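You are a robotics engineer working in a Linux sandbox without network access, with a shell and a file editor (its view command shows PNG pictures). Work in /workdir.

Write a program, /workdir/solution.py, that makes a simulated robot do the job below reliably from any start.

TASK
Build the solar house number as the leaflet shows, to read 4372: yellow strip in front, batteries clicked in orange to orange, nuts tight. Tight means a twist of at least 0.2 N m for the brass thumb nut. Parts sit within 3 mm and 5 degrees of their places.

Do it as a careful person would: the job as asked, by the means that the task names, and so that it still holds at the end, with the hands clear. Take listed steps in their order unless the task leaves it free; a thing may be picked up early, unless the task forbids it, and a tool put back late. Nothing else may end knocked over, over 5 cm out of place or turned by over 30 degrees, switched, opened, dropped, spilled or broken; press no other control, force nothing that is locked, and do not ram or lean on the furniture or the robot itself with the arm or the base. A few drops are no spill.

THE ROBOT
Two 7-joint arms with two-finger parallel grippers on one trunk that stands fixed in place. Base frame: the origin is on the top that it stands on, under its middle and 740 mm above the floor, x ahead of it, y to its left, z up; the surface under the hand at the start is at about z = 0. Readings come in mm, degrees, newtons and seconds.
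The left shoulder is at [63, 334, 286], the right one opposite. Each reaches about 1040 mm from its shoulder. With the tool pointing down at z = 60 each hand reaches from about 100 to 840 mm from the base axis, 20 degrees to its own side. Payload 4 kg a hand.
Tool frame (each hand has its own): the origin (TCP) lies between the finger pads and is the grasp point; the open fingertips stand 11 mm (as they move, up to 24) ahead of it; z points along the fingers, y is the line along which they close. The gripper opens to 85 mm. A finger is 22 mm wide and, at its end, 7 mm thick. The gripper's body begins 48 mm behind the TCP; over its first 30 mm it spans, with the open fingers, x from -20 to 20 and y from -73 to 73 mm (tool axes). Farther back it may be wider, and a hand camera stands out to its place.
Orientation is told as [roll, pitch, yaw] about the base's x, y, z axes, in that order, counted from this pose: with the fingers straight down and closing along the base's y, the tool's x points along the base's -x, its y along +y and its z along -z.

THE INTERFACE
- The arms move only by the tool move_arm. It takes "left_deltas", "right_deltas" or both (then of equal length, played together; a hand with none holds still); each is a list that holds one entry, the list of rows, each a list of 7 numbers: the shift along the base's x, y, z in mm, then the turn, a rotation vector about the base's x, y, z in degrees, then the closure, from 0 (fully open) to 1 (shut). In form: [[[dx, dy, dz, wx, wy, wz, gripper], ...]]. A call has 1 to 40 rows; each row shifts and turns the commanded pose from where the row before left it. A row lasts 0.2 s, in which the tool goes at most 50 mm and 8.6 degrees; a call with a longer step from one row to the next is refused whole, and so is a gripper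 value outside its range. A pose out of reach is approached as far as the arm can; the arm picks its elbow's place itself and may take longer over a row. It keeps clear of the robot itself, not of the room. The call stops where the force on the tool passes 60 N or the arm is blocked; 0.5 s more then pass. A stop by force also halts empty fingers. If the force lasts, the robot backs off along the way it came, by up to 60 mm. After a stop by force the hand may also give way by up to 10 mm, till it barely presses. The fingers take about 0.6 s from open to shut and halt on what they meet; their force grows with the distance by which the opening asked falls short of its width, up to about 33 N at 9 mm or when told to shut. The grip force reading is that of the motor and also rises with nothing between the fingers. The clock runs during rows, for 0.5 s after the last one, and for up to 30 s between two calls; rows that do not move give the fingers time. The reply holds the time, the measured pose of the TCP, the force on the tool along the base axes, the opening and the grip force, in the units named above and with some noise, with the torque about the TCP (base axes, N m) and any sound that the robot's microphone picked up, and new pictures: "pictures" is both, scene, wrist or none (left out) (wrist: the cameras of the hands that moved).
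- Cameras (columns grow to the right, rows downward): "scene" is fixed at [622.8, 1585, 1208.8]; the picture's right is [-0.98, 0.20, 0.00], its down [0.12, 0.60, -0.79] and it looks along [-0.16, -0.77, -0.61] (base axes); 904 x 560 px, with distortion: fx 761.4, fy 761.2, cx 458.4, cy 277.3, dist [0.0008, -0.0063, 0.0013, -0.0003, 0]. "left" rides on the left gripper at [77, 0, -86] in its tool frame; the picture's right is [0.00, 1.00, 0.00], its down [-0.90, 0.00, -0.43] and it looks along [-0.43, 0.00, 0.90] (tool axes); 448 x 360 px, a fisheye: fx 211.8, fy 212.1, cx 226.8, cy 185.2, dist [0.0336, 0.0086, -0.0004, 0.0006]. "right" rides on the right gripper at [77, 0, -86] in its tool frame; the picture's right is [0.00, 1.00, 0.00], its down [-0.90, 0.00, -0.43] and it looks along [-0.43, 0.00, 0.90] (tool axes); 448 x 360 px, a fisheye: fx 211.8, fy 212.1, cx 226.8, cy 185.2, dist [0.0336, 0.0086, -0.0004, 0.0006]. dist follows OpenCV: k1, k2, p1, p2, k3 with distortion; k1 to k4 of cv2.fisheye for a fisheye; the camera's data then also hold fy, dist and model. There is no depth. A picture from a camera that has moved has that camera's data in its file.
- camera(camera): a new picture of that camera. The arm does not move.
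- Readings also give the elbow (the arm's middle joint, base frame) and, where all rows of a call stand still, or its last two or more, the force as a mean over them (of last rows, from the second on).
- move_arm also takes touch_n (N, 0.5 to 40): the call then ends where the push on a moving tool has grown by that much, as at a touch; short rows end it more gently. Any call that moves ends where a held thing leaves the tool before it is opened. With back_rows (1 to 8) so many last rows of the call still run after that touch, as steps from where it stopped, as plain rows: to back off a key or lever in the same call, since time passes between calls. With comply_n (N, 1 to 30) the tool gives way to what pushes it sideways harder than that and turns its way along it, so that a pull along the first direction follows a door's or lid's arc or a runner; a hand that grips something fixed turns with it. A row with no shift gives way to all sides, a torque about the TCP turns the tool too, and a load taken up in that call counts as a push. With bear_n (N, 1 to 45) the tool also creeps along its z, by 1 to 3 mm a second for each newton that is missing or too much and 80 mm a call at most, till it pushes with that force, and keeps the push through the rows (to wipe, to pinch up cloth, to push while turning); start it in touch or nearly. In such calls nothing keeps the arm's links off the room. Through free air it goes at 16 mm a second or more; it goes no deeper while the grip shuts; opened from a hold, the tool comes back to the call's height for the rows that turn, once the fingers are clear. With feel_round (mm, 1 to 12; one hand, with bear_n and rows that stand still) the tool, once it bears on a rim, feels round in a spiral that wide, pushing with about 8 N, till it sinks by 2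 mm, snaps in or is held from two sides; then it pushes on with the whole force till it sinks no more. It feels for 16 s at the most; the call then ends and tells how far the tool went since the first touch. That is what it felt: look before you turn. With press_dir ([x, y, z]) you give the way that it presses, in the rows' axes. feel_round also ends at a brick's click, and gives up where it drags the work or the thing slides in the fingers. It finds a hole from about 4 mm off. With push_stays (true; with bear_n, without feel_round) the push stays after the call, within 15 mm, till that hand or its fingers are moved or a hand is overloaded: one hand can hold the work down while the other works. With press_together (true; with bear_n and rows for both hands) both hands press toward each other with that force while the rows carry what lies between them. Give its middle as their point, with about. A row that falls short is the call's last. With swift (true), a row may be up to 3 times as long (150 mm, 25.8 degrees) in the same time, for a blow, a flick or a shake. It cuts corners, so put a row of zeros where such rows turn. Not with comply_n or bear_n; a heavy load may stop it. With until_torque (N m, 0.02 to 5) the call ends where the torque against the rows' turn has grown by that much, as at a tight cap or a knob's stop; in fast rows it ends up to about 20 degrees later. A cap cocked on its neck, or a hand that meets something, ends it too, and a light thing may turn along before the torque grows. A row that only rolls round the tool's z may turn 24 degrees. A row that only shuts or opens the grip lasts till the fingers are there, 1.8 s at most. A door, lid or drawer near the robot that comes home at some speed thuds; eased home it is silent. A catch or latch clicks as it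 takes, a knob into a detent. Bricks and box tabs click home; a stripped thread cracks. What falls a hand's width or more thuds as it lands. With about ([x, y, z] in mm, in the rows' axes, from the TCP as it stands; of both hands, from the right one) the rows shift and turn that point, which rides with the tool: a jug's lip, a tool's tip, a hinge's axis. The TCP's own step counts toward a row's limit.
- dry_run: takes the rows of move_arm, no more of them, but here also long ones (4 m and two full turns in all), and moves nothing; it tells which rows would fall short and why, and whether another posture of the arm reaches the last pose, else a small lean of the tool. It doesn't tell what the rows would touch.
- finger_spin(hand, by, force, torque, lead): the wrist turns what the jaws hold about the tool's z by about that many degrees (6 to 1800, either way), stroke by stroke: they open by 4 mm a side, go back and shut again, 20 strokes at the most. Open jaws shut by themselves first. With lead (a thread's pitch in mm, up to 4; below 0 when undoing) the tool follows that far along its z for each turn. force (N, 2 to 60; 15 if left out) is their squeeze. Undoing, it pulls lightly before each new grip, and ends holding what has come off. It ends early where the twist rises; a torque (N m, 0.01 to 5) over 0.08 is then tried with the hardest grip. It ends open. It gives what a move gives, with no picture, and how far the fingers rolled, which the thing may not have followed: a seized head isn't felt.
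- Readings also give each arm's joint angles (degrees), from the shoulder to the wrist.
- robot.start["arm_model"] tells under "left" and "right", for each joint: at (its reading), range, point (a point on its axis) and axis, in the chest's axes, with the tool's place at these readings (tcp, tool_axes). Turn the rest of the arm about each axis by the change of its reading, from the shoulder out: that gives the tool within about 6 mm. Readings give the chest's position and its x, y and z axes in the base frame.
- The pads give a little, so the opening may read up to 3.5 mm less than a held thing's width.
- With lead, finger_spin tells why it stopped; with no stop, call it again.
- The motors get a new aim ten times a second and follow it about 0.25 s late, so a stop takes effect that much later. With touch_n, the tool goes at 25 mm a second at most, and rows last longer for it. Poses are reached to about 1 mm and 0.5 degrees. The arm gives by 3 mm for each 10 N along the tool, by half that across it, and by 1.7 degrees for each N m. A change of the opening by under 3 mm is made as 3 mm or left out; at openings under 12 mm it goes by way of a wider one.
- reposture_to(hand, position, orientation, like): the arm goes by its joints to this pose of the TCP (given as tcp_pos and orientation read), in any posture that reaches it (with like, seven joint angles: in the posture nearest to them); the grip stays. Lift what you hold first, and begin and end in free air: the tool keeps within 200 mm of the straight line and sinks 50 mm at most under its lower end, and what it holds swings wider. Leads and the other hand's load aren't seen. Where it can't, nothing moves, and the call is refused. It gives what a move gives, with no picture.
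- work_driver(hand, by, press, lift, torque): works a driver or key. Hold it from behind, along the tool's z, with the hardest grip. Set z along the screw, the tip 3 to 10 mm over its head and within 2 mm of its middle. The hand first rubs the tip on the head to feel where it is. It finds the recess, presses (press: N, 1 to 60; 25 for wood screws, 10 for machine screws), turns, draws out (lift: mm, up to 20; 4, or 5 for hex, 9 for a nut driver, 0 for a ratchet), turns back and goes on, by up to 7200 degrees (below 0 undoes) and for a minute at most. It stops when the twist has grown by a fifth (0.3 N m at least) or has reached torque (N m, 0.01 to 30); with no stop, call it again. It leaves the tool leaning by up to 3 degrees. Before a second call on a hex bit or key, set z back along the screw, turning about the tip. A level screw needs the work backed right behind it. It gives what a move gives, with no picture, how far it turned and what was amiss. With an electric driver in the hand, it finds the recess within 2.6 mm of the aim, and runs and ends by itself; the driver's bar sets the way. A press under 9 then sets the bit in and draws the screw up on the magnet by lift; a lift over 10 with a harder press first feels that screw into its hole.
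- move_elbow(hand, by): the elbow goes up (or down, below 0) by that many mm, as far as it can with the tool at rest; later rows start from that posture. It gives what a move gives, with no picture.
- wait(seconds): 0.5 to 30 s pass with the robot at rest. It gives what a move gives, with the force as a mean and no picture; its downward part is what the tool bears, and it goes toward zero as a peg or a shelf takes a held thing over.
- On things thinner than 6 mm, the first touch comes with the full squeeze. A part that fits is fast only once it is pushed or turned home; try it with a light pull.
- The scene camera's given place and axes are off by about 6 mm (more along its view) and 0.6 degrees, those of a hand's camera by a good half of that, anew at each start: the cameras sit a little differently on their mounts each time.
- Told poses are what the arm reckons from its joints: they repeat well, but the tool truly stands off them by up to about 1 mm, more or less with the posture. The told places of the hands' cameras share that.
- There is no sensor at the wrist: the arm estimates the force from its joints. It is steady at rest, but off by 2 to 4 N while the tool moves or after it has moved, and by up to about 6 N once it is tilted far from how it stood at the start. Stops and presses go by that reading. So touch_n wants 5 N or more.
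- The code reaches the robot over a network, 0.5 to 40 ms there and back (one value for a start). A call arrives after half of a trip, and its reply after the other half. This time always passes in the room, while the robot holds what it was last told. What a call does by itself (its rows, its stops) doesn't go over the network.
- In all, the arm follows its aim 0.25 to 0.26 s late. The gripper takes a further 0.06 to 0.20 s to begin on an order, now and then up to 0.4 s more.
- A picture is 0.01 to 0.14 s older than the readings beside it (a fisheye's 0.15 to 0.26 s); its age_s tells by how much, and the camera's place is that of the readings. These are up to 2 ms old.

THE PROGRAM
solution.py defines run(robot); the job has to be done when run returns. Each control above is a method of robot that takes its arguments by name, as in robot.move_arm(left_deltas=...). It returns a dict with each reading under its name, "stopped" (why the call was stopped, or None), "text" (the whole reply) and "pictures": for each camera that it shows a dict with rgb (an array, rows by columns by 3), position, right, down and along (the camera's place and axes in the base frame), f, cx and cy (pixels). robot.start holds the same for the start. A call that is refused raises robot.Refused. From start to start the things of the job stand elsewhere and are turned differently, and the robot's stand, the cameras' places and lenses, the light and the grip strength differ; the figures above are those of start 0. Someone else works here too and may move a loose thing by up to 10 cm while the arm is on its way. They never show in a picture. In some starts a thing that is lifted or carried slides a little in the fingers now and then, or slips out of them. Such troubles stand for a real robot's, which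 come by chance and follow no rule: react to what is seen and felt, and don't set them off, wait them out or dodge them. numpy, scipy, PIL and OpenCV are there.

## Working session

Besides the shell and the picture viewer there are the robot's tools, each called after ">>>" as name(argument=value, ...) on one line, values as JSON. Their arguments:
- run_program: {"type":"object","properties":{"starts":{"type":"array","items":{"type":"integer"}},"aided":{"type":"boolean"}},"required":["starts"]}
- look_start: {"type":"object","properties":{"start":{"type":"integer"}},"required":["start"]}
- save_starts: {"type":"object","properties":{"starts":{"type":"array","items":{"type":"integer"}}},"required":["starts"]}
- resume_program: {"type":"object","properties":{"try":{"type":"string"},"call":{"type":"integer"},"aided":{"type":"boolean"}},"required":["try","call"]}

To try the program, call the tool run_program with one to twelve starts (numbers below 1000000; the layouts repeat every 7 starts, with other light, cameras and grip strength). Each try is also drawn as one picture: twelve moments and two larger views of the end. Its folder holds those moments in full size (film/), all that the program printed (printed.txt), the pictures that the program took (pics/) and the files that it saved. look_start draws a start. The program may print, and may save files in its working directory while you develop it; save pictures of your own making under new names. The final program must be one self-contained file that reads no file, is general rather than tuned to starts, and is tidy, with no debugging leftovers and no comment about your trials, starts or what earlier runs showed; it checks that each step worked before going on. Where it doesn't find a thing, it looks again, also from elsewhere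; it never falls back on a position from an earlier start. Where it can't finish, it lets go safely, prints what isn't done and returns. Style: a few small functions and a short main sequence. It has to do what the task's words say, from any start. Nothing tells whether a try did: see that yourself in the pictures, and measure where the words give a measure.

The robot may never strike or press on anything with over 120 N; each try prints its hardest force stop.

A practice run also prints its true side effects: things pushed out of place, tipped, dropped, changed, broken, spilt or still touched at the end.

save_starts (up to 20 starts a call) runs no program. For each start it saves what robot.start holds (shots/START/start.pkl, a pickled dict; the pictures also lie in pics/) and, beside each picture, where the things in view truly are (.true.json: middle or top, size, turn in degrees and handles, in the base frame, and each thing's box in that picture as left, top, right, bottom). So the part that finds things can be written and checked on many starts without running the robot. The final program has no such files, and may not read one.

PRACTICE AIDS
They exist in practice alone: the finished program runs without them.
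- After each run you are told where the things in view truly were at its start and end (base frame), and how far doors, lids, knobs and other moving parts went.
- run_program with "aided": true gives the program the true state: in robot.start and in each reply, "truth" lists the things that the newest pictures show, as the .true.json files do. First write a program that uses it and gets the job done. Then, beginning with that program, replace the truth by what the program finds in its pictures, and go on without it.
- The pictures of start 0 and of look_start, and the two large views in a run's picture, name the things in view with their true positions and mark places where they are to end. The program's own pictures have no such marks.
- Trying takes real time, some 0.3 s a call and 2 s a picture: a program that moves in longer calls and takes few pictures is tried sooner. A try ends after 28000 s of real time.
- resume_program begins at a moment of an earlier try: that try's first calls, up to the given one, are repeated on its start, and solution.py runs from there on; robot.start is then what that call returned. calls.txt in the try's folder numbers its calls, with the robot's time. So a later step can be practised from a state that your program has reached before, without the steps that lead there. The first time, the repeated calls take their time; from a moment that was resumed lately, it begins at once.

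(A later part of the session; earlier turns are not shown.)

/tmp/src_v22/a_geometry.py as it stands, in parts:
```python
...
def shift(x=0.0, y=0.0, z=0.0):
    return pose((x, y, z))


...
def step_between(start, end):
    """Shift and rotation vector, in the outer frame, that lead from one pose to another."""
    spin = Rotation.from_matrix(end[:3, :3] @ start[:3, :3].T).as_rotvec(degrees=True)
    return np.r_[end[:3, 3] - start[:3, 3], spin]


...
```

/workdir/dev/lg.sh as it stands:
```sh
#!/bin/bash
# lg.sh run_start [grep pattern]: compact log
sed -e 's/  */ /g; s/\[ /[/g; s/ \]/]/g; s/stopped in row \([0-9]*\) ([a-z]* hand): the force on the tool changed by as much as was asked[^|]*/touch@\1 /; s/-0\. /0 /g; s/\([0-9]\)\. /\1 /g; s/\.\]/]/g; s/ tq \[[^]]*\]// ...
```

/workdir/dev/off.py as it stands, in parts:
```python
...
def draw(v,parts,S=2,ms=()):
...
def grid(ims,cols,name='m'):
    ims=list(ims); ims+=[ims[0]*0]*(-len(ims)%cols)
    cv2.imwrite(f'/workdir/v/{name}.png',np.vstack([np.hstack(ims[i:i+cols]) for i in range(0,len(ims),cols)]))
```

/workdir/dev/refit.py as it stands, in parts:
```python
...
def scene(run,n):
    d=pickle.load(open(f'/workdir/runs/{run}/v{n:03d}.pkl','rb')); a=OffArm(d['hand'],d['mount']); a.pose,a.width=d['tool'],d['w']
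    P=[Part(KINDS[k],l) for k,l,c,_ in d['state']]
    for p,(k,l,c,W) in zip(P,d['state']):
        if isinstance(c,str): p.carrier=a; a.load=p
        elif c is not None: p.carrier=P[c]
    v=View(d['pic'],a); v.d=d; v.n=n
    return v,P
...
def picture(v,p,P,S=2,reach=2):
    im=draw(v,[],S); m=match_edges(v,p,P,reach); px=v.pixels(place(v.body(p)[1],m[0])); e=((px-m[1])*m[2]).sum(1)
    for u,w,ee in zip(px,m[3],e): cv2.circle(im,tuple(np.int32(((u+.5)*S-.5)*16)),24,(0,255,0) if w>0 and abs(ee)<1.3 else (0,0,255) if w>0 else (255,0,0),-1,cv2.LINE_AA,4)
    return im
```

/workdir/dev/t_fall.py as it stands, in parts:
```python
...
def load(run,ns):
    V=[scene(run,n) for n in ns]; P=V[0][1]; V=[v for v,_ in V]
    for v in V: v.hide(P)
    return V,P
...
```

>>> run_program(starts=[32,33,34,35,36,37,38,39,40,41,42,43])

```text
start 32: the program ran to its end; ended at 1144 s after 430 calls; force stops 0; side effects: none; picture: runs/024_start32/film.png
truly, at the start (base frame, mm): house number frame middle [258.0, -32.0, 65.0], turned -83.0 degrees; number four tile middle [340.0, 306.0, 53.0], turned -64.0 degrees; number three tile middle [258.0, 223.0, 53.0], turned -64.0 degrees; number seven tile middle [305.0, 378.0, 53.0], turned -64.0 degrees; number two tile middle [189.0, 363.0, 53.0], turned -64.0 degrees; lamp rail middle [122.0, -38.0, 11.0], turned -102.0 degrees; solar panel hood middle [363.0, -407.0, 12.0], turned -113.0 degrees; solar light battery middle [185.0, -269.0, 13.0], turned -12.0 degrees; solar light battery middle [176.0, -310.0, 13.0], turned 168.0 degrees; solar light battery middle [168.0, -351.0, 13.0], turned -12.0 degrees; brass thumb nut middle [109.0, -456.0, 8.0], turned -108.0 degrees; brass thumb nut middle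 [207.0, -479.0, 8.0], turned -67.0 degrees; leaflet middle [526.0, -11.0, 133.0], turned -95.0 degrees; wall plug box middle [610.0, -600.0, 20.0], turned -83.0 degrees; cell rest middle [176.0, -310.0, 4.0], turned -102.0 degrees
truly, at the end (base frame, mm): house number frame middle [258.0, -32.0, 65.0], turned -83.0 degrees; number four tile middle [245.0, 69.0, 59.0], turned -83.0 degrees; number two tile middle [269.0, -133.0, 59.0], turned -83.0 degrees; lamp rail middle [256.0, -32.0, 117.0], turned -83.0 degrees; solar panel hood middle [257.0, -33.0, 129.0], turned -83.0 degrees; solar light battery middle [249.0, 33.0, 124.0], turned -83.0 degrees; solar light battery middle [257.0, -32.0, 124.0], turned -83.0 degrees; solar light battery middle [266.0, -97.0, 124.0], turned -83.0 degrees; brass thumb nut middle [240.0, 117.0, 131.0], turned -91.0 degrees

start 33: the program ran to its end; ended at 1068 s after 438 calls; force stops 0; side effects: none; picture: runs/024_start33/film.png
truly, at the start (base frame, mm): house number frame middle [340.0, 297.0, 65.0], turned -103.0 degrees; number four tile middle [224.0, 618.0, 53.0], turned -61.0 degrees; number three tile middle [147.0, 531.0, 53.0], turned -61.0 degrees; number seven tile middle [185.0, 687.0, 53.0], turned -61.0 degrees; number two tile middle [71.0, 667.0, 53.0], turned -61.0 degrees; lamp rail middle [200.0, 294.0, 11.0], turned -96.0 degrees; solar panel hood middle [314.0, -109.0, 12.0], turned -85.0 degrees; solar light battery middle [143.0, 68.0, 13.0], turned -15.0 degrees; solar light battery middle [132.0, 28.0, 13.0], turned 165.0 degrees; solar light battery middle [121.0, -13.0, 13.0], turned -15.0 degrees; brass thumb nut middle [174.0, -103.0, 8.0], turned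 -109.0 degrees; brass thumb nut middle [242.0, -108.0, 8.0], turned -98.0 degrees; leaflet middle [622.0, 347.0, 133.0], turned -93.0 degrees; cell rest middle [132.0, 28.0, 4.0], turned -105.0 degrees; grooved tile rack middle [157.0, 626.0, 11.0], turned -61.0 degrees
truly, at the end (base frame, mm): house number frame middle [339.0, 297.0, 65.0], turned -103.0 degrees; number four tile middle [362.0, 397.0, 59.0], turned -103.0 degrees; number three tile middle [347.0, 331.0, 59.0], turned -103.0 degrees; number seven tile middle [331.0, 264.0, 59.0], turned -103.0 degrees; number two tile middle [315.0, 197.0, 59.0], turned -103.0 degrees; lamp rail middle [340.0, 298.0, 117.0], turned -103.0 degrees; solar panel hood middle [339.0, 296.0, 129.0], turned -103.0 degrees; brass thumb nut middle [305.0, 151.0, 131.0], turned -109.0 degrees; number five tile middle [109.0, 599.0, 53.0], turned -61.0 degrees

start 34: the program ran to its end; ended at 210 s after 101 calls; force stops 0; side effects: none; picture: runs/024_start34/film.png
truly, at the start (base frame, mm): house number frame middle [340.0, 304.0, 65.0], turned -95.0 degrees; number four tile middle [257.0, 584.0, 53.0], turned -89.0 degrees; number three tile middle [148.0, 544.0, 53.0], turned -89.0 degrees; number seven tile middle [255.0, 664.0, 53.0], turned -89.0 degrees; number two tile middle [144.0, 700.0, 53.0], turned -89.0 degrees; lamp rail middle [195.0, 316.0, 11.0], turned -73.0 degrees; solar panel hood middle [379.0, -105.0, 12.0], turned -79.0 degrees; solar light battery middle [113.0, 73.0, 13.0], turned 9.0 degrees; solar light battery middle [120.0, 32.0, 13.0], turned -171.0 degrees; solar light battery middle [126.0, -10.0, 13.0], turned 9.0 degrees; brass thumb nut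 middle [262.0, -87.0, 8.0], turned -66.0 degrees; brass thumb nut middle [150.0, -129.0, 8.0], turned -104.0 degrees; number five tile middle [146.0, 622.0, 53.0], turned -89.0 degrees; grooved tile rack middle [202.0, 623.0, 11.0], turned -89.0 degrees; cell rest middle [120.0, 32.0, 4.0], turned -81.0 degrees
truly, at the end (base frame, mm): house number frame middle [340.0, 304.0, 65.0], turned -95.0 degrees; number four tile middle [348.0, 406.0, 59.0], turned -95.0 degrees; number three tile middle [229.0, 588.0, 22.0], turned -178.0 degrees; number seven tile middle [255.0, 666.0, 53.0], turned -88.0 degrees; number two tile middle [144.0, 700.0, 53.0], turned -89.0 degrees; lamp rail middle [195.0, 316.0, 11.0], turned -73.0 degrees; solar panel hood middle [379.0, -105.0, 12.0], turned -79.0 degrees; solar light battery middle [113.0, 73.0, 13.0], turned 9.0 degrees; solar light battery middle [120.0, 32.0, 13.0], turned -171.0 degrees; solar light battery middle [126.0, -10.0, 13.0], turned 9.0 degrees; brass thumb nut middle [262.0, -87.0, 8.0], turned -66.0 degrees; brass thumb nut middle [150.0, -129.0, 8.0], turned -104.0 degrees; number five tile middle [146.0, 622.0, 53.0], turned -89.0 degrees
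Not done: tile 3, tile 7, tile 2, rail, battery 1, battery 2, battery 3, hood, nut 1, nut 2 (the tile is out of reach)

start 35: the program ran to its end; ended at 835 s after 311 calls; force stops 0; side effects: none; picture: runs/024_start35/film.png
truly, at the start (base frame, mm): house number frame middle [395.0, 189.0, 65.0], turned -132.0 degrees; number four tile middle [659.0, 382.0, 53.0], turned -119.0 degrees; number three tile middle [545.0, 403.0, 53.0], turned -119.0 degrees; number seven tile middle [699.0, 452.0, 53.0], turned -119.0 degrees; number two tile middle [622.0, 539.0, 53.0], turned -119.0 degrees; lamp rail middle [260.0, 303.0, 11.0], turned -137.0 degrees; solar panel hood middle [186.0, -129.0, 12.0], turned -129.0 degrees; solar light battery middle [166.0, 15.0, 13.0], turned -55.0 degrees; solar light battery middle [132.0, -10.0, 13.0], turned 125.0 degrees; solar light battery middle [97.0, -34.0, 13.0], turned -55.0 degrees; brass thumb nut middle [50.0, 100.0, 8.0], turned -116.0 degrees; brass thumb nut middle [33.0, -153.0, 8.0], turned -134.0 degrees; leaflet middle [581.0, 19.0, 133.0], turned -134.0 degrees; number five tile middle [583.0, 471.0, 53.0], turned -119.0 degrees; grooved tile rack middle [632.0, 444.0, 11.0], turned -119.0 degrees; cell rest middle [132.0, -10.0, 4.0], turned -145.0 degrees
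truly, at the end (base frame, mm): house number frame middle [395.0, 189.0, 65.0], turned -132.0 degrees; number four tile middle [463.0, 266.0, 59.0], turned -132.0 degrees; number three tile middle [417.0, 214.0, 59.0], turned -133.0 degrees; number seven tile middle [372.0, 164.0, 59.0], turned -132.0 degrees; number two tile middle [326.0, 114.0, 59.0], turned -132.0 degrees; lamp rail middle [395.0, 191.0, 117.0], turned -132.0 degrees; solar panel hood middle [394.0, 189.0, 129.0], turned -132.0 degrees; brass thumb nut middle [294.0, 78.0, 131.0], turned 61.0 degrees; brass thumb nut middle [496.0, 300.0, 131.0], turned -74.0 degrees; wall plug box middle [219.0, -431.0, 20.0], turned -128.0 degrees

start 36: the program ran to its end; ended at 517 s after 304 calls; force stops 0; side effects: none; picture: runs/024_start36/film.png
truly, at the start (base frame, mm): house number frame middle [365.0, 244.0, 65.0], turned -134.0 degrees; number four tile middle [468.0, 540.0, 53.0], turned -150.0 degrees; number three tile middle [381.0, 617.0, 53.0], turned -150.0 degrees; number seven tile middle [538.0, 580.0, 53.0], turned -150.0 degrees; number two tile middle [516.0, 695.0, 53.0], turned -150.0 degrees; lamp rail middle [262.0, 361.0, 11.0], turned -128.0 degrees; solar panel hood middle [126.0, -31.0, 12.0], turned -144.0 degrees; solar light battery middle [135.0, 179.0, 13.0], turned -33.0 degrees; solar light battery middle [113.0, 144.0, 13.0], turned 147.0 degrees; solar light battery middle [90.0, 109.0, 13.0], turned -33.0 degrees; brass thumb nut middle [1.0, 106.0, 8.0], turned -107.0 degrees; brass thumb nut middle [-91.0, 75.0, 8.0], turned -109.0 degrees; number five tile middle [448.0, 656.0, 53.0], turned -150.0 degrees; leaflet middle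 [579.0, 106.0, 133.0], turned -114.0 degrees; grooved tile rack middle [476.0, 608.0, 11.0], turned -150.0 degrees; cell rest middle [113.0, 144.0, 4.0], turned -123.0 degrees
truly, at the end (base frame, mm): house number frame middle [365.0, 244.0, 65.0], turned -134.0 degrees; number four tile middle [436.0, 318.0, 59.0], turned -134.0 degrees; number three tile middle [389.0, 269.0, 59.0], turned -134.0 degrees; number seven tile middle [341.0, 220.0, 59.0], turned -134.0 degrees; number two tile middle [295.0, 171.0, 59.0], turned -134.0 degrees; lamp rail middle [365.0, 246.0, 117.0], turned -133.0 degrees; solar panel hood middle [78.0, -67.0, 12.0], turned -144.0 degrees; solar light battery middle [411.0, 293.0, 124.0], turned -134.0 degrees; solar light battery middle [366.0, 245.0, 124.0], turned -134.0 degrees; solar light battery middle [320.0, 197.0, 124.0], turned -132.0 degrees; brass thumb nut middle [1.0, 106.0, 8.0], turned -107.0 degrees; brass thumb nut middle [-91.0, 75.0, 8.0], turned -109.0 degrees; wall plug box middle [219.0, -361.0, 20.0], turned -128.0 degrees
Not done: hood, nut 1, nut 2 (the hood is out of reach)

start 37: the program ran to its end; ended at 2130 s after 740 calls; force stops 0; side effects: none; picture: runs/024_start37/film.png
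truly, at the start (base frame, mm): house number frame middle [250.0, 48.0, 65.0], turned -72.0 degrees; number four tile middle [337.0, 372.0, 53.0], turned -91.0 degrees; number three tile middle [226.0, 336.0, 53.0], turned -91.0 degrees; number seven tile middle [338.0, 452.0, 53.0], turned -91.0 degrees; number two tile middle [228.0, 492.0, 53.0], turned -91.0 degrees; lamp rail middle [108.0, 58.0, 11.0], turned -92.0 degrees; solar panel hood middle [278.0, -310.0, 12.0], turned -87.0 degrees; solar light battery middle [0.0, -156.0, 13.0], turned 19.0 degrees; solar light battery middle [14.0, -196.0, 13.0], turned -161.0 degrees; solar light battery middle [28.0, -235.0, 13.0], turned 19.0 degrees; brass thumb nut middle [124.0, -264.0, 8.0], turned -116.0 degrees; brass thumb nut middle [6.0, -393.0, 8.0], turned -109.0 degrees; leaflet middle [531.0, 50.0, 133.0], turned -88.0 degrees; number five tile middle [227.0, 414.0, 53.0], turned -91.0 degrees; grooved tile rack middle [283.0, 413.0, 11.0], turned -91.0 degrees
truly, at the end (base frame, mm): house number frame middle [250.0, 48.0, 65.0], turned -71.0 degrees; number four tile middle [218.0, 144.0, 59.0], turned -71.0 degrees; number three tile middle [239.0, 80.0, 59.0], turned -72.0 degrees; number seven tile middle [261.0, 15.0, 59.0], turned -71.0 degrees; number two tile middle [282.0, -50.0, 59.0], turned -72.0 degrees; lamp rail middle [251.0, 47.0, 117.0], turned -71.0 degrees; solar panel hood middle [251.0, 47.0, 129.0], turned -72.0 degrees; brass thumb nut middle [203.0, 190.0, 131.0], turned -179.0 degrees; brass thumb nut middle [298.0, -95.0, 131.0], turned -73.0 degrees

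start 38: the program ran to its end; ended at 964 s after 370 calls; force stops 0; side effects: none; picture: runs/024_start38/film.png
truly, at the start (base frame, mm): house number frame middle [301.0, 294.0, 65.0], turned -89.0 degrees; number four tile middle [314.0, 611.0, 53.0], turned -105.0 degrees; number three tile middle [198.0, 604.0, 53.0], turned -105.0 degrees; number seven tile middle [335.0, 688.0, 53.0], turned -105.0 degrees; number two tile middle [239.0, 754.0, 53.0], turned -105.0 degrees; lamp rail middle [176.0, 300.0, 11.0], turned -97.0 degrees; solar panel hood middle [349.0, -108.0, 12.0], turned -108.0 degrees; solar light battery middle [112.0, 78.0, 13.0], turned 33.0 degrees; solar light battery middle [135.0, 42.0, 13.0], turned -147.0 degrees; solar light battery middle [158.0, 7.0, 13.0], turned 33.0 degrees; brass thumb nut middle [140.0, -104.0, 8.0], turned -104.0 degrees; brass thumb nut middle [225.0, -186.0, 8.0], turned -69.0 degrees; number five tile middle [219.0, 679.0, 53.0], turned -105.0 degrees; grooved tile rack middle [272.0, 664.0, 11.0], turned -105.0 degrees; leaflet middle [545.0, 413.0, 133.0], turned -107.0 degrees; cell rest middle [135.0, 42.0, 4.0], turned -57.0 degrees
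truly, at the end (base frame, mm): house number frame middle [301.0, 294.0, 65.0], turned -89.0 degrees; number four tile middle [299.0, 396.0, 59.0], turned -88.0 degrees; number three tile middle [299.0, 328.0, 59.0], turned -89.0 degrees; number seven tile middle [301.0, 259.0, 59.0], turned -88.0 degrees; number two tile middle [303.0, 192.0, 59.0], turned -89.0 degrees; lamp rail middle [301.0, 295.0, 117.0], turned -89.0 degrees; solar panel hood middle [301.0, 295.0, 129.0], turned -89.0 degrees; brass thumb nut middle [298.0, 444.0, 131.0], turned -6.0 degrees; brass thumb nut middle [304.0, 144.0, 131.0], turned -11.0 degrees

start 39: the program ran to its end; ended at 1111 s after 429 calls; force stops 0; side effects: none; picture: runs/024_start39/film.png
truly, at the start (base frame, mm): house number frame middle [258.0, -32.0, 65.0], turned -83.0 degrees; number four tile middle [340.0, 306.0, 53.0], turned -64.0 degrees; number three tile middle [258.0, 224.0, 53.0], turned -64.0 degrees; number seven tile middle [304.0, 378.0, 53.0], turned -64.0 degrees; number two tile middle [189.0, 363.0, 53.0], turned -64.0 degrees; lamp rail middle [122.0, -38.0, 11.0], turned -102.0 degrees; solar panel hood middle [363.0, -407.0, 12.0], turned -113.0 degrees; solar light battery middle [185.0, -269.0, 13.0], turned -12.0 degrees; solar light battery middle [176.0, -310.0, 13.0], turned 168.0 degrees; solar light battery middle [168.0, -351.0, 13.0], turned -12.0 degrees; brass thumb nut middle [109.0, -456.0, 8.0], turned -107.0 degrees; brass thumb nut middle [208.0, -479.0, 8.0], turned -67.0 degrees; leaflet middle [526.0, -11.0, 133.0], turned -95.0 degrees; wall plug box middle [610.0, -600.0, 20.0], turned -83.0 degrees; cell rest middle [176.0,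 -310.0, 4.0], turned -102.0 degrees
truly, at the end (base frame, mm): house number frame middle [258.0, -32.0, 65.0], turned -83.0 degrees; number two tile middle [270.0, -133.0, 59.0], turned -83.0 degrees; lamp rail middle [257.0, -33.0, 117.0], turned -83.0 degrees; solar panel hood middle [257.0, -32.0, 129.0], turned -83.0 degrees; solar light battery middle [251.0, 33.0, 124.0], turned -83.0 degrees; solar light battery middle [259.0, -33.0, 124.0], turned -83.0 degrees

start 40: the program ran to its end; ended at 911 s after 352 calls; force stops 0; side effects: none; picture: runs/024_start40/film.png
truly, at the start (base frame, mm): house number frame middle [340.0, 297.0, 65.0], turned -103.0 degrees; number four tile middle [224.0, 618.0, 53.0], turned -61.0 degrees; number three tile middle [147.0, 531.0, 53.0], turned -61.0 degrees; number seven tile middle [185.0, 687.0, 53.0], turned -61.0 degrees; number two tile middle [71.0, 667.0, 53.0], turned -61.0 degrees; lamp rail middle [200.0, 294.0, 11.0], turned -96.0 degrees; solar panel hood middle [314.0, -109.0, 12.0], turned -85.0 degrees; solar light battery middle [143.0, 68.0, 13.0], turned -15.0 degrees; solar light battery middle [132.0, 28.0, 13.0], turned 165.0 degrees; solar light battery middle [121.0, -13.0, 13.0], turned -15.0 degrees; brass thumb nut middle [174.0, -103.0, 8.0], turned -109.0 degrees; brass thumb nut middle [242.0, -108.0, 8.0], turned -98.0 degrees; cell rest middle [132.0, 28.0, 4.0], turned -105.0 degrees; leaflet middle [622.0, 347.0, 133.0], turned -93.0 degrees; number five tile middle [109.0, 599.0, 53.0], turned -61.0 degrees; grooved tile rack middle [157.0, 626.0, 11.0], turned -61.0 degrees
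truly, at the end (base frame, mm): house number frame middle [339.0, 297.0, 65.0], turned -103.0 degrees; number four tile middle [362.0, 396.0, 59.0], turned -103.0 degrees; number three tile middle [347.0, 329.0, 59.0], turned -103.0 degrees; number seven tile middle [331.0, 264.0, 59.0], turned -104.0 degrees; number two tile middle [315.0, 198.0, 59.0], turned -103.0 degrees; lamp rail middle [338.0, 298.0, 117.0], turned -103.0 degrees; solar panel hood middle [339.0, 297.0, 129.0], turned -103.0 degrees; brass thumb nut middle [304.0, 151.0, 131.0], turned 162.0 degrees; brass thumb nut middle [374.0, 443.0, 131.0], turned -78.0 degrees; number five tile middle [109.0, 599.0, 53.0], turned -61.0 degrees

start 41: the program ran to its end; ended at 1605 s after 669 calls; force stops 0; side effects: none; picture: runs/024_start41/film.png
truly, at the start (base frame, mm): house number frame middle [340.0, 304.0, 65.0], turned -95.0 degrees; number four tile middle [257.0, 585.0, 53.0], turned -89.0 degrees; number three tile middle [148.0, 544.0, 53.0], turned -89.0 degrees; number seven tile middle [255.0, 665.0, 53.0], turned -89.0 degrees; number two tile middle [144.0, 700.0, 53.0], turned -89.0 degrees; lamp rail middle [195.0, 316.0, 11.0], turned -73.0 degrees; solar panel hood middle [379.0, -105.0, 12.0], turned -78.0 degrees; solar light battery middle [113.0, 73.0, 13.0], turned 9.0 degrees; solar light battery middle [120.0, 32.0, 13.0], turned -171.0 degrees; solar light battery middle [126.0, -10.0, 13.0], turned 9.0 degrees; brass thumb nut middle [262.0, -87.0, 8.0], turned -66.0 degrees; brass thumb nut middle [150.0, -129.0, 8.0], turned -104.0 degrees; leaflet middle [618.0, 450.0, 133.0], turned -82.0 degrees; grooved tile rack middle [201.0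, 623.0, 11.0], turned -89.0 degrees; cell rest middle [120.0, 32.0, 4.0], turned -81.0 degrees; number five tile middle [146.0, 622.0, 53.0], turned -89.0 degrees
truly, at the end (base frame, mm): house number frame middle [340.0, 304.0, 65.0], turned -95.0 degrees; number four tile middle [348.0, 406.0, 59.0], turned -95.0 degrees; number three tile middle [343.0, 338.0, 59.0], turned -95.0 degrees; number seven tile middle [336.0, 270.0, 59.0], turned -95.0 degrees; number two tile middle [330.0, 202.0, 59.0], turned -95.0 degrees; lamp rail middle [340.0, 305.0, 117.0], turned -95.0 degrees; solar panel hood middle [341.0, 304.0, 129.0], turned -95.0 degrees; brass thumb nut middle [352.0, 453.0, 131.0], turned -166.0 degrees; brass thumb nut middle [327.0, 155.0, 131.0], turned 104.0 degrees; number five tile middle [146.0, 622.0, 53.0], turned -89.0 degrees

start 42: the program ran to its end; ended at 961 s after 369 calls; force stops 0; side effects: none; picture: runs/024_start42/film.png
truly, at the start (base frame, mm): house number frame middle [395.0, 189.0, 65.0], turned -132.0 degrees; number four tile middle [659.0, 382.0, 53.0], turned -119.0 degrees; number three tile middle [545.0, 403.0, 53.0], turned -119.0 degrees; number seven tile middle [699.0, 452.0, 53.0], turned -119.0 degrees; number two tile middle [622.0, 539.0, 53.0], turned -119.0 degrees; lamp rail middle [260.0, 303.0, 11.0], turned -137.0 degrees; solar panel hood middle [186.0, -129.0, 12.0], turned -129.0 degrees; solar light battery middle [166.0, 15.0, 13.0], turned -55.0 degrees; solar light battery middle [132.0, -10.0, 13.0], turned 125.0 degrees; solar light battery middle [97.0, -34.0, 13.0], turned -55.0 degrees; brass thumb nut middle [50.0, 100.0, 8.0], turned -116.0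 degrees; brass thumb nut middle [33.0, -153.0, 8.0], turned -134.0 degrees; leaflet middle [581.0, 19.0, 133.0], turned -134.0 degrees; number five tile middle [583.0, 471.0, 53.0], turned -119.0 degrees; cell rest middle [132.0, -10.0, 4.0], turned -145.0 degrees; grooved tile rack middle [632.0, 444.0, 11.0], turned -119.0 degrees
truly, at the end (base frame, mm): house number frame middle [395.0, 189.0, 65.0], turned -132.0 degrees; number four tile middle [463.0, 265.0, 59.0], turned -132.0 degrees; number three tile middle [418.0, 215.0, 59.0], turned -132.0 degrees; number seven tile middle [372.0, 164.0, 59.0], turned -132.0 degrees; number two tile middle [326.0, 114.0, 59.0], turned -132.0 degrees; lamp rail middle [208.0, 359.0, 11.0], turned -139.0 degrees; solar panel hood middle [186.0, -129.0, 12.0], turned -129.0 degrees; solar light battery middle [166.0, 15.0, 13.0], turned -55.0 degrees; solar light battery middle [132.0, -10.0, 13.0], turned 125.0 degrees; solar light battery middle [97.0, -34.0, 13.0], turned -55.0 degrees; brass thumb nut middle [50.0, 100.0, 8.0], turned -116.0 degrees; brass thumb nut middle [33.0, -153.0, 8.0], turned -134.0 degrees; wall plug box middle [219.0, -431.0, 20.0], turned -128.0 degrees
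Not done: rail, battery 1, battery 2, battery 3, hood, nut 1, nut 2 (no loose rail was found)

start 43: the program ran to its end; ended at 1124 s after 408 calls; force stops 0; side effects: none; picture: runs/024_start43/film.png
truly, at the start (base frame, mm): house number frame middle [365.0, 244.0, 65.0], turned -134.0 degrees; number four tile middle [468.0, 540.0, 53.0], turned -150.0 degrees; number three tile middle [381.0, 617.0, 53.0], turned -150.0 degrees; number seven tile middle [538.0, 580.0, 53.0], turned -150.0 degrees; number two tile middle [516.0, 695.0, 53.0], turned -150.0 degrees; lamp rail middle [262.0, 361.0, 11.0], turned -128.0 degrees; solar panel hood middle [126.0, -31.0, 12.0], turned -144.0 degrees; solar light battery middle [135.0, 179.0, 13.0], turned -33.0 degrees; solar light battery middle [113.0, 144.0, 13.0], turned 147.0 degrees; solar light battery middle [90.0, 109.0, 13.0], turned -33.0 degrees; brass thumb nut middle [1.0, 106.0, 8.0], turned -107.0 degrees; brass thumb nut middle [-91.0, 75.0, 8.0], turned -109.0 degrees; leaflet middle [579.0, 106.0, 133.0], turned -114.0 degrees; number five tile middle [448.0, 656.0, 53.0], turned -150.0 degrees; grooved tile rack middle [476.0, 608.0, 11.0], turned -150.0 degrees; cell rest middle [113.0, 144.0, 4.0], turned -123.0 degrees
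truly, at the end (base frame, mm): house number frame middle [365.0, 244.0, 65.0], turned -134.0 degrees; number four tile middle [436.0, 319.0, 59.0], turned -134.0 degrees; number three tile middle [388.0, 269.0, 59.0], turned -134.0 degrees; number seven tile middle [340.0, 220.0, 59.0], turned -134.0 degrees; number two tile middle [294.0, 171.0, 59.0], turned -134.0 degrees; lamp rail middle [365.0, 246.0, 117.0], turned -133.0 degrees; solar panel hood middle [366.0, 245.0, 129.0], turned -134.0 degrees; brass thumb nut middle [469.0, 352.0, 131.0], turned -92.0 degrees; brass thumb nut middle [261.0, 136.0, 131.0], turned 160.0 degrees; wall plug box middle [219.0, -361.0, 20.0], turned -128.0 degrees
```

```bash
cd /workdir; for s in 32 33 34 35 36 37 38 39 40 41 42 43; do echo "--- $s"; dev/lg.sh 024_start$s "SETBACK|SLID|=====" 100 | awk '/=====/{s=$4" "$5; next} {print s": "$0}' | cut -c1-110 | head -14; done
```

```text
--- 32
nut 2: [360 t852] SETBACK the nut is no longer where it was
--- 33
tile 2: [129 t266] SETBACK the tile slipped out of the fingers
tile 2: [153 t317] SLID [4.5 0 19.6 0.1 11.7 0.1] 
tile 2: [185 t381] SLID [-0.3 0.4 5.8 0.1 -0.6 0.3] 
rail : [214 t428] SLID [0 0 3.6 -0.2 0 -0] 
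battery 2: [297 t552] SETBACK the battery did not click in
battery 2: [298 t553] SLID [-0.3 0.1 -2.8 0 9.1 0] 
--- 34
tile 3: [67 t150] SETBACK the tile sits badly in the fingers
tile 3: [68 t151] SETBACK the tile sits badly in the fingers
tile 3: [69 t153] SLID [24.6 0.5 -3.2 -0.2 27.3 0.5] 
tile 3: [72 t157] SLID [28.8 0.2 -8.6 -0.2 22.5 0.3] 
tile 3: [80 t166] SETBACK the tile sits badly in the fingers
--- 35
battery 1: [139 t235] SLID [-0.1 0 0 0 -2.7 -0] 
--- 36
battery 1: [165 t308] SLID [-2.6 0 2.7 0 -2.8 -0] 
battery 3: [266 t447] SETBACK the battery did not click in
battery 3: [267 t448] SLID [-2 0 -2.9 0 9.1 0] 
hood : [289 t480] SETBACK the hood is no longer where it was
--- 37
tile 3: [84 t195] SLID [1.1 0.4 2.6 0.1 1 0.5] 
hood : [287 t514] SLID [0.1 -0.2 1.8 -0.1 1 -0.1] 
nut 2: [511 t1371] SETBACK the nut slipped out of the fingers
nut 2: [585 t1598] SETBACK the nut slipped out of the fingers
nut 2: [660 t1812] SLID [-3.1 0.2 3.1 0 -6.2 -0] 
nut 2: [682 t1871] SETBACK the nut is no longer where it was
--- 38
battery 1: [173 t331] SLID [-2.4 0 2.5 0 -3.5 -0] 
battery 1: [189 t358] SETBACK the battery did not click in
battery 1: [190 t359] SLID [0 -0.1 -3.2 0 8.1 0] 
--- 39
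tile 7: [101 t207] SLID [0.7 -0.2 1.5 -0.3 -0.2 -0.2] 
battery 1: [194 t358] SETBACK the battery did not click in
battery 1: [195 t358] SLID [1.8 -0.1 -2.6 0 21.3 -0] 
nut 1: [304 t550] SLID [-0.6 0 5.7 0 -0.2 -0] 
nut 2: [386 t902] SETBACK the frame has been moved
nut 2: [397 t918] SETBACK the frame has been moved
--- 40
tile 4: [54 t142] SLID [-2.2 0.2 3.7 0 -2.7 0.1] 
--- 41
battery 1: [149 t284] SLID [-3.4 -0.3 3.3 0 -0.4 -0] 
battery 1: [168 t311] SETBACK the battery fell out of its bay
battery 1: [205 t383] SLID [0.5 0.1 -6 0 14.3 -0] 
battery 1: [212 t393] SLID [0.3 -0.1 -3.3 0 14.6 -0] 
battery 1: [246 t430] SETBACK the battery does not go in
battery 1: [247 t430] SETBACK the battery cannot be set down in this grip
battery 1: [298 t557] SETBACK the fingers missed the battery
battery 1: [341 t667] SETBACK the fingers did not get down round the battery
battery 1: [350 t685] SETBACK the fingers missed the battery
battery 1: [374 t746] SETBACK the fingers did not get down round the battery
battery 1: [395 t791] SLID [-2.6 -0.2 2.8 0 -2.4 -0] 
battery 1: [413 t816] SETBACK the battery did not click in
battery 1: [414 t817] SLID [0 0.1 -3.3 0 11.3 0] 
battery 1: [423 t829] SLID [-1.7 -0.1 2.2 0 -3.8 -0] 
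--- 42
rail : [117 t209] SETBACK the rail slipped out of the fingers
rail : [276 t678] SETBACK no free way for the arm
rail : [322 t816] SETBACK no free way for the arm
rail : [322 t816] SETBACK no free way for the arm
rail : [322 t816] SETBACK no free way for the arm
rail : [322 t816] SETBACK no free way for the arm
--- 43
nut 2: [328 t756] SETBACK the nut is no longer where it was
nut 2: [342 t789] SETBACK no free way for the arm
nut 2: [342 t789] SETBACK no free way for the arm
nut 2: [342 t789] SETBACK no free way for the arm
nut 2: [342 t789] SETBACK no free way for the arm
nut 2: [342 t789] SETBACK no free way for the arm
nut 2: [342 t789] SETBACK no free way for the arm
nut 2: [342 t789] SETBACK no free way for the arm
```

```bash
cd /workdir; dev/lg.sh 024_start42 "SETBACK|SLID|=====|spot|pick|fit" 200 | awk '/===== rail/{p=1} p' | head -30;  dev/lg.sh 024_start36 "SETBACK|SLID|=====|spot|pick|fit" 200 | awk '/===== hood/{p=1} p' | head -30
```

```text
[104 t184] ===== rail
[104 t184] pick rail right lean 0 [72 56 0 37 0 87 -29]
[111 t201] fit v25 rail 0.98 d[0 0.3 0 0 0 -0.1] 
[113 t203] fit v26 rail 0.98 d[0.5 0 0 0 0 -0] 
[117 t209] SETBACK the rail slipped out of the fingers
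[133 t242] spot rail [27, 28, 29, 30] [] cpu 14
[146 t287] spot rail [31, 32, 33, 34] [] cpu 14
[161 t333] spot rail [35, 36, 37, 38] [] cpu 17
[173 t376] spot rail [39, 40, 41, 42] [] cpu 9
[184 t408] spot rail [43, 44, 45, 46] [] cpu 5
[198 t441] spot rail [47, 48, 49, 50] [] cpu 9
[214 t496] spot rail [51, 52, 53, 54] [([206.0, 361.0, 22.0], -139, 0, None, 'new')] cpu 7
[229 t537] spot rail [55, 56, 57, 58] [] cpu 18
[239 t572] spot rail [59, 60, 61, 62] [] cpu 10
[257 t622] spot rail [63, 64, 65, 66] [] cpu 8
[271 t657] spot rail [67, 68, 69, 70] [] cpu 5
[276 t678] SETBACK no free way for the arm
[293 t734] spot rail [71, 72, 73, 74] [] cpu 9
[306 t767] spot rail [75, 76, 77, 78] [] cpu 1
[322 t816] SETBACK no free way for the arm
[322 t816] SETBACK no free way for the arm
[322 t816] SETBACK no free way for the arm
[322 t816] SETBACK no free way for the arm
[322 t816] spot rail [79, 80, 81] [] cpu 1
[335 t875] spot rail [82, 83, 84, 85] [] cpu 1
[354 t921] spot rail [86, 87, 88, 89] [] cpu 5
[366 t951] spot rail [90, 91, 92, 93] [] cpu 4
[283 t471] ===== hood
[283 t471] pick hood right lean 0 [75 10 0 118 0 51 -39]
[287 t478] fit v59 hood 0.94 d[-0.2 -0.2 0 0 0 0] 
[289 t480] fit v60 hood 0.00 d[0.6 -0.9 0 0 0 -0.1] 
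[289 t480] SETBACK the hood is no longer where it was
[302 t505] spot hood [61, 62, 63, 64] [([77.0, -67.0, 11.0], -144, 0, None, 'new')] cpu 3
```

```bash
cd /workdir; export OMP_NUM_THREADS=1 OPENBLAS_NUM_THREADS=1; python3 - <<'E'
import sys; sys.path.insert(0,'dev'); from refit import *
grid([draw(scene('024_start42',n)[0],[],1) for n in (26,27,28,29,30,51)],3)
E
```

```text
(no output)
```

View /workdir/v/m.png

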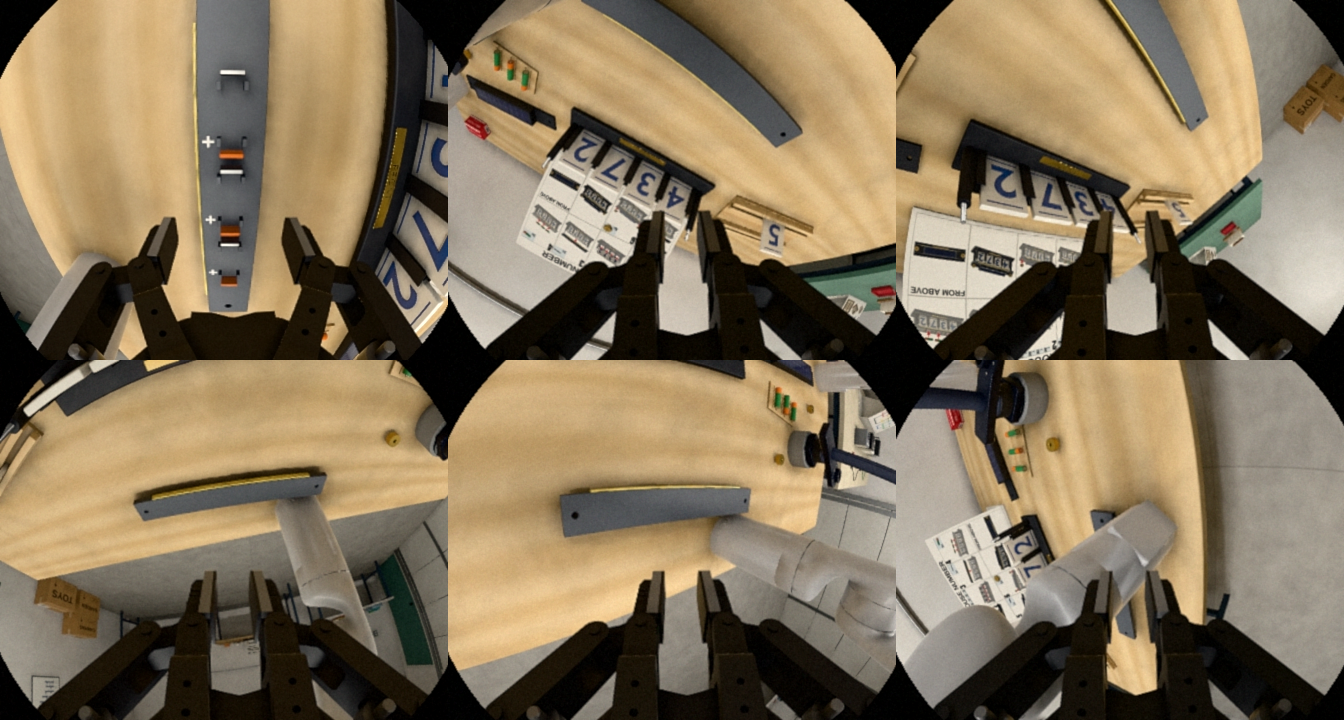

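```bash
cd /workdir; export OMP_NUM_THREADS=1 OPENBLAS_NUM_THREADS=1; dev/lg.sh 024_start34 "SETBACK|SLID|=====|spot|pick|fit|touch|reply" 200 | awk '/===== tile 3/{p=1} p' | head -30; python3 - <<'E'
import sys; sys.path.insert(0,'dev'); from refit import *
ims=[]
for n in range(14,23):
    try: v,P=scene('024_start34',n)
    except Exception as e: break
    ims.append(draw(v,[v.arm.load] if v.arm.load else [],1))
grid(ims,3)
E
```

```text
[44 t97] ===== tile 3
[55 t122] spot tile [13, 14, 15, 16] [([147.0, 623.0, 53.0], -89, 0, '5', ''), ([256.0, 665.0, 53.0], -89, 0, '7', ''), ([145.0, 701.0, 53.0], -89, 0, '2', ''), ([148.0, 545.0, 53.0], -89, 0, '3', '')
[55 t122] pick tile left lean 0 [-68 -7 0 123 0 63 -23]
[59 t137] fit v17 tile 0.85 d[0 0.1 0 0 0 -0.3] 
[61 t140] fit v18 tile 0.79 d[0.4 -0.1 0 0 0 0.3] 
[67 t150] fit v19 tile 0.09 d[-0.1 0.3 0 -0.1 0 0.3] 
[67 t150] SETBACK the tile sits badly in the fingers
[68 t151] fit v20 tile 0.09 d[-0.1 0.3 0 -0.1 0 0.3] 
[68 t151] SETBACK the tile sits badly in the fingers
[69 t153] fit v21 tile 0.09 d[-0.1 0.3 0 -0.2 0 0.3] 
[69 t153] SLID [24.6 0.5 -3.2 -0.2 27.3 0.5] 
[69 t153] fit v21 frame 0.96 d[0.1 0.2 0 0 0 0.1] 
[72 t157] fit v22 tile 0.11 d[-0.2 0.3 -0.1 -0.2 0 0.4] 
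[72 t157] SLID [28.8 0.2 -8.6 -0.2 22.5 0.3] 
[72 t157] fit v22 frame 0.86 d[-0.5 -0.3 0 0 0 -0] 
[76 t163] reply left [345.7 357.9 160.7] f [0.7, 1.6, -1.3] w 9.2 | touch@3 | 
[77 t164] reply left [345.9 357.7 160.2] f [0.2, 0.9, -1.6] w 9.2 | touch@2 | 
[77 t164] touch 10 height 58.52 aside before [0.75 0.06] after [0.45 -0.14] f [0.2 0.9 -1.6]
[80 t166] fit v23 tile 0.23 d[0 0 0 0 0 0] 
[80 t166] SETBACK the tile sits badly in the fingers
[83 t171] fit v24 tile 0.67 d[0 0 0 0 0 0] 
[87 t176] reply left [258.1 606 104.6] f [0.5, 2.1, -2.6] w 8.8 | touch@9 | 
[88 t177] reply left [258 605.7 104.3] f [-0.8, 0.2, 0.0] w 8.8 | touch@3 | 
[88 t177] touch 8 height 8.61 aside before [-0.25 -0.81] after [-0.15 -0.31] f [-0.8 0.2 0]
[99 t199] spot tile [25, 26, 27, 28] [([146.0, 623.0, 53.0], -89, 0, '5', ''), ([256.0, 666.0, 53.0], -88, 0, '7', ''), ([145.0, 701.0, 53.0], -89, 0, '2', ''), ([229.0, 588.0, 22.0], -178, 90, None, 
```

View /workdir/v/m.png

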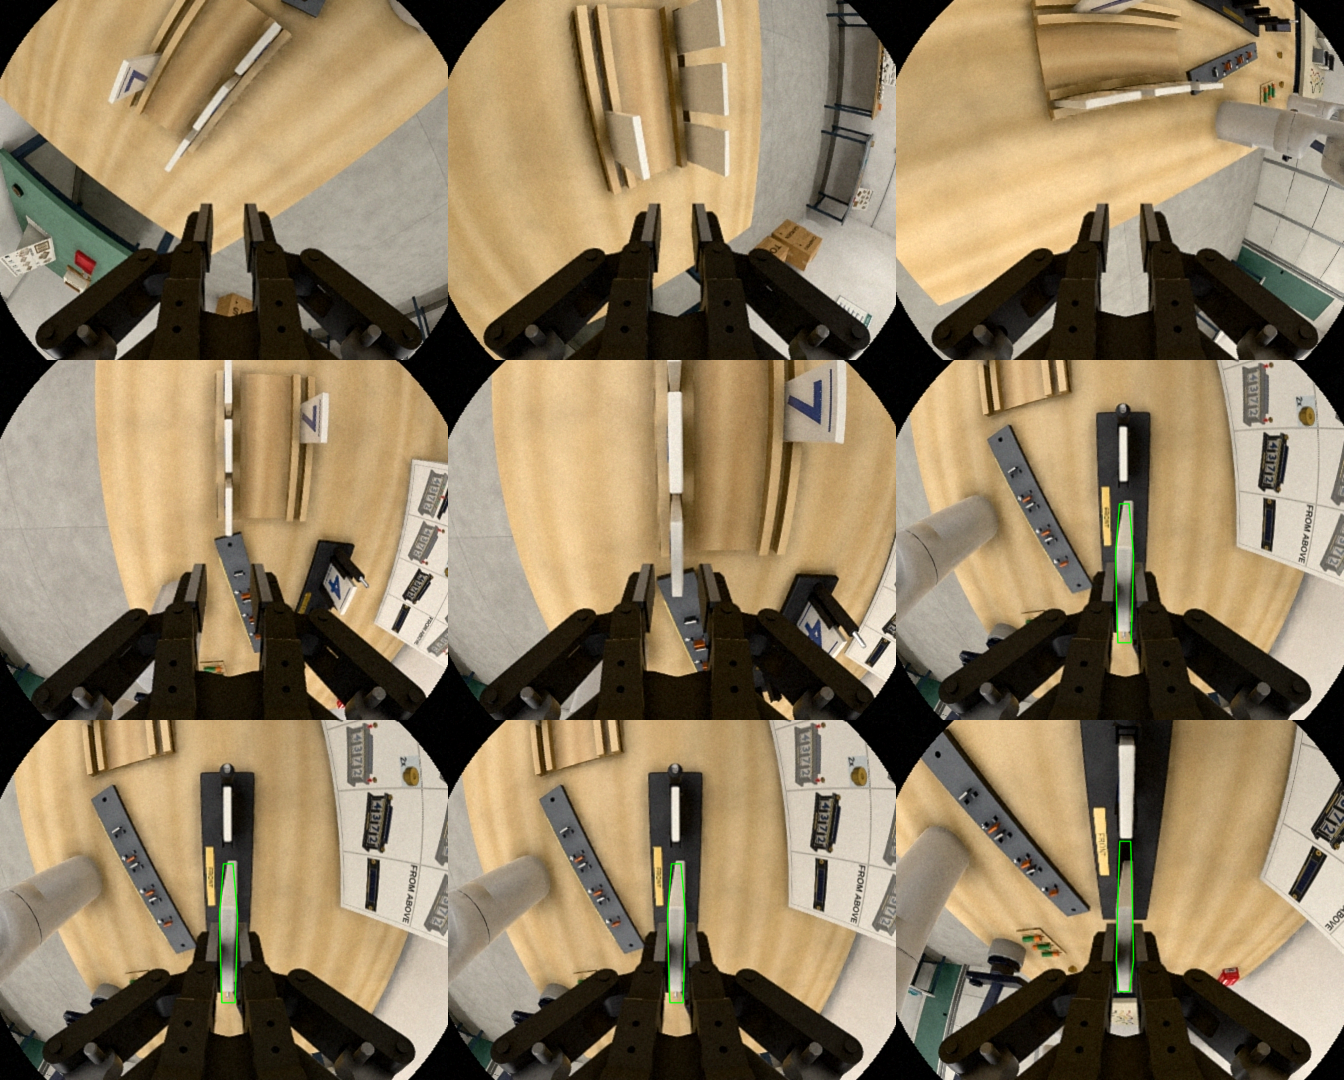

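```bash
cd /workdir; export OMP_NUM_THREADS=1 OPENBLAS_NUM_THREADS=1; dev/lg.sh 024_start34 "fit v" 250 | head -12; python3 - <<'E'
import sys; sys.path.insert(0,'dev'); from refit import *
ims=[]
for n in (11,19,22,23,24):
    v,P=scene('024_start34',n); print(n,v.d['w'],v.arm.load and step_between(shift(),v.arm.load.local))
    if not v.arm.load: continue
    ims.append(picture(v,v.arm.load,P,5,3)[5*110:5*310,5*195:5*260])
grid(ims,5)
E
```

```text
[22 t44] fit v1 frame 0.93 d[1.4 -0.5 0 0 0 -0] ; cam -1.00 d[-2.4 -0.1 -0.8 0.3 -0.3 0.2] ; cam -1.00 d[-1.5 0.4 2.5 0 -0.1 0.3] 
[22 t44] fit v1 frame 0.94 d[0.1 0 0 0 0 0] ; rail 0.97 d[0.1 0.1 0 0 0 0] ; hood 0.98 d[-0.1 0 0 0 0 -0] ; cam -1.00 d[0.1 -0.1 -0.1 0 -0.1 -0] ; cam -1.00 d[0.1 0 -0.1 0 0 0] 
[28 t75] fit v9 tile 0.85 d[0.6 -0.1 0 0 0 -0.2] 
[30 t78] fit v10 tile 0.89 d[0 0.2 0 0 0 0.3] 
[35 t86] fit v11 tile 0.92 d[0.4 -0.3 0.1 -0.2 -0.5 -0.3] 
[35 t86] fit v11 frame 0.94 d[0.8 0.1 0 0 0 -0.1] 
[38 t89] fit v12 tile 0.92 d[0.1 -0.1 0 0.1 0.1 -0] 
[38 t89] fit v12 frame 0.94 d[-0.1 -0.4 0 0 0 -0] 
[59 t137] fit v17 tile 0.85 d[0 0.1 0 0 0 -0.3] 
[61 t140] fit v18 tile 0.79 d[0.4 -0.1 0 0 0 0.3] 
[67 t150] fit v19 tile 0.09 d[-0.1 0.3 0 -0.1 0 0.3] 
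[68 t151] fit v20 tile 0.09 d[-0.1 0.3 0 -0.1 0 0.3] 
11 9.2 [  0.02   0.    82.7  180.     0.     0.  ]
19 8.8 [  0.42   0.    83.9    0.   180.     0.  ]
22 8.8 [  25.07    0.47   80.73    0.69 -152.74    0.32]
23 9.2 [  53.82    0.7    72.12    1.03 -130.26    0.52]
24 8.8 [  53.82    0.7    72.12    1.03 -130.26    0.52]
```

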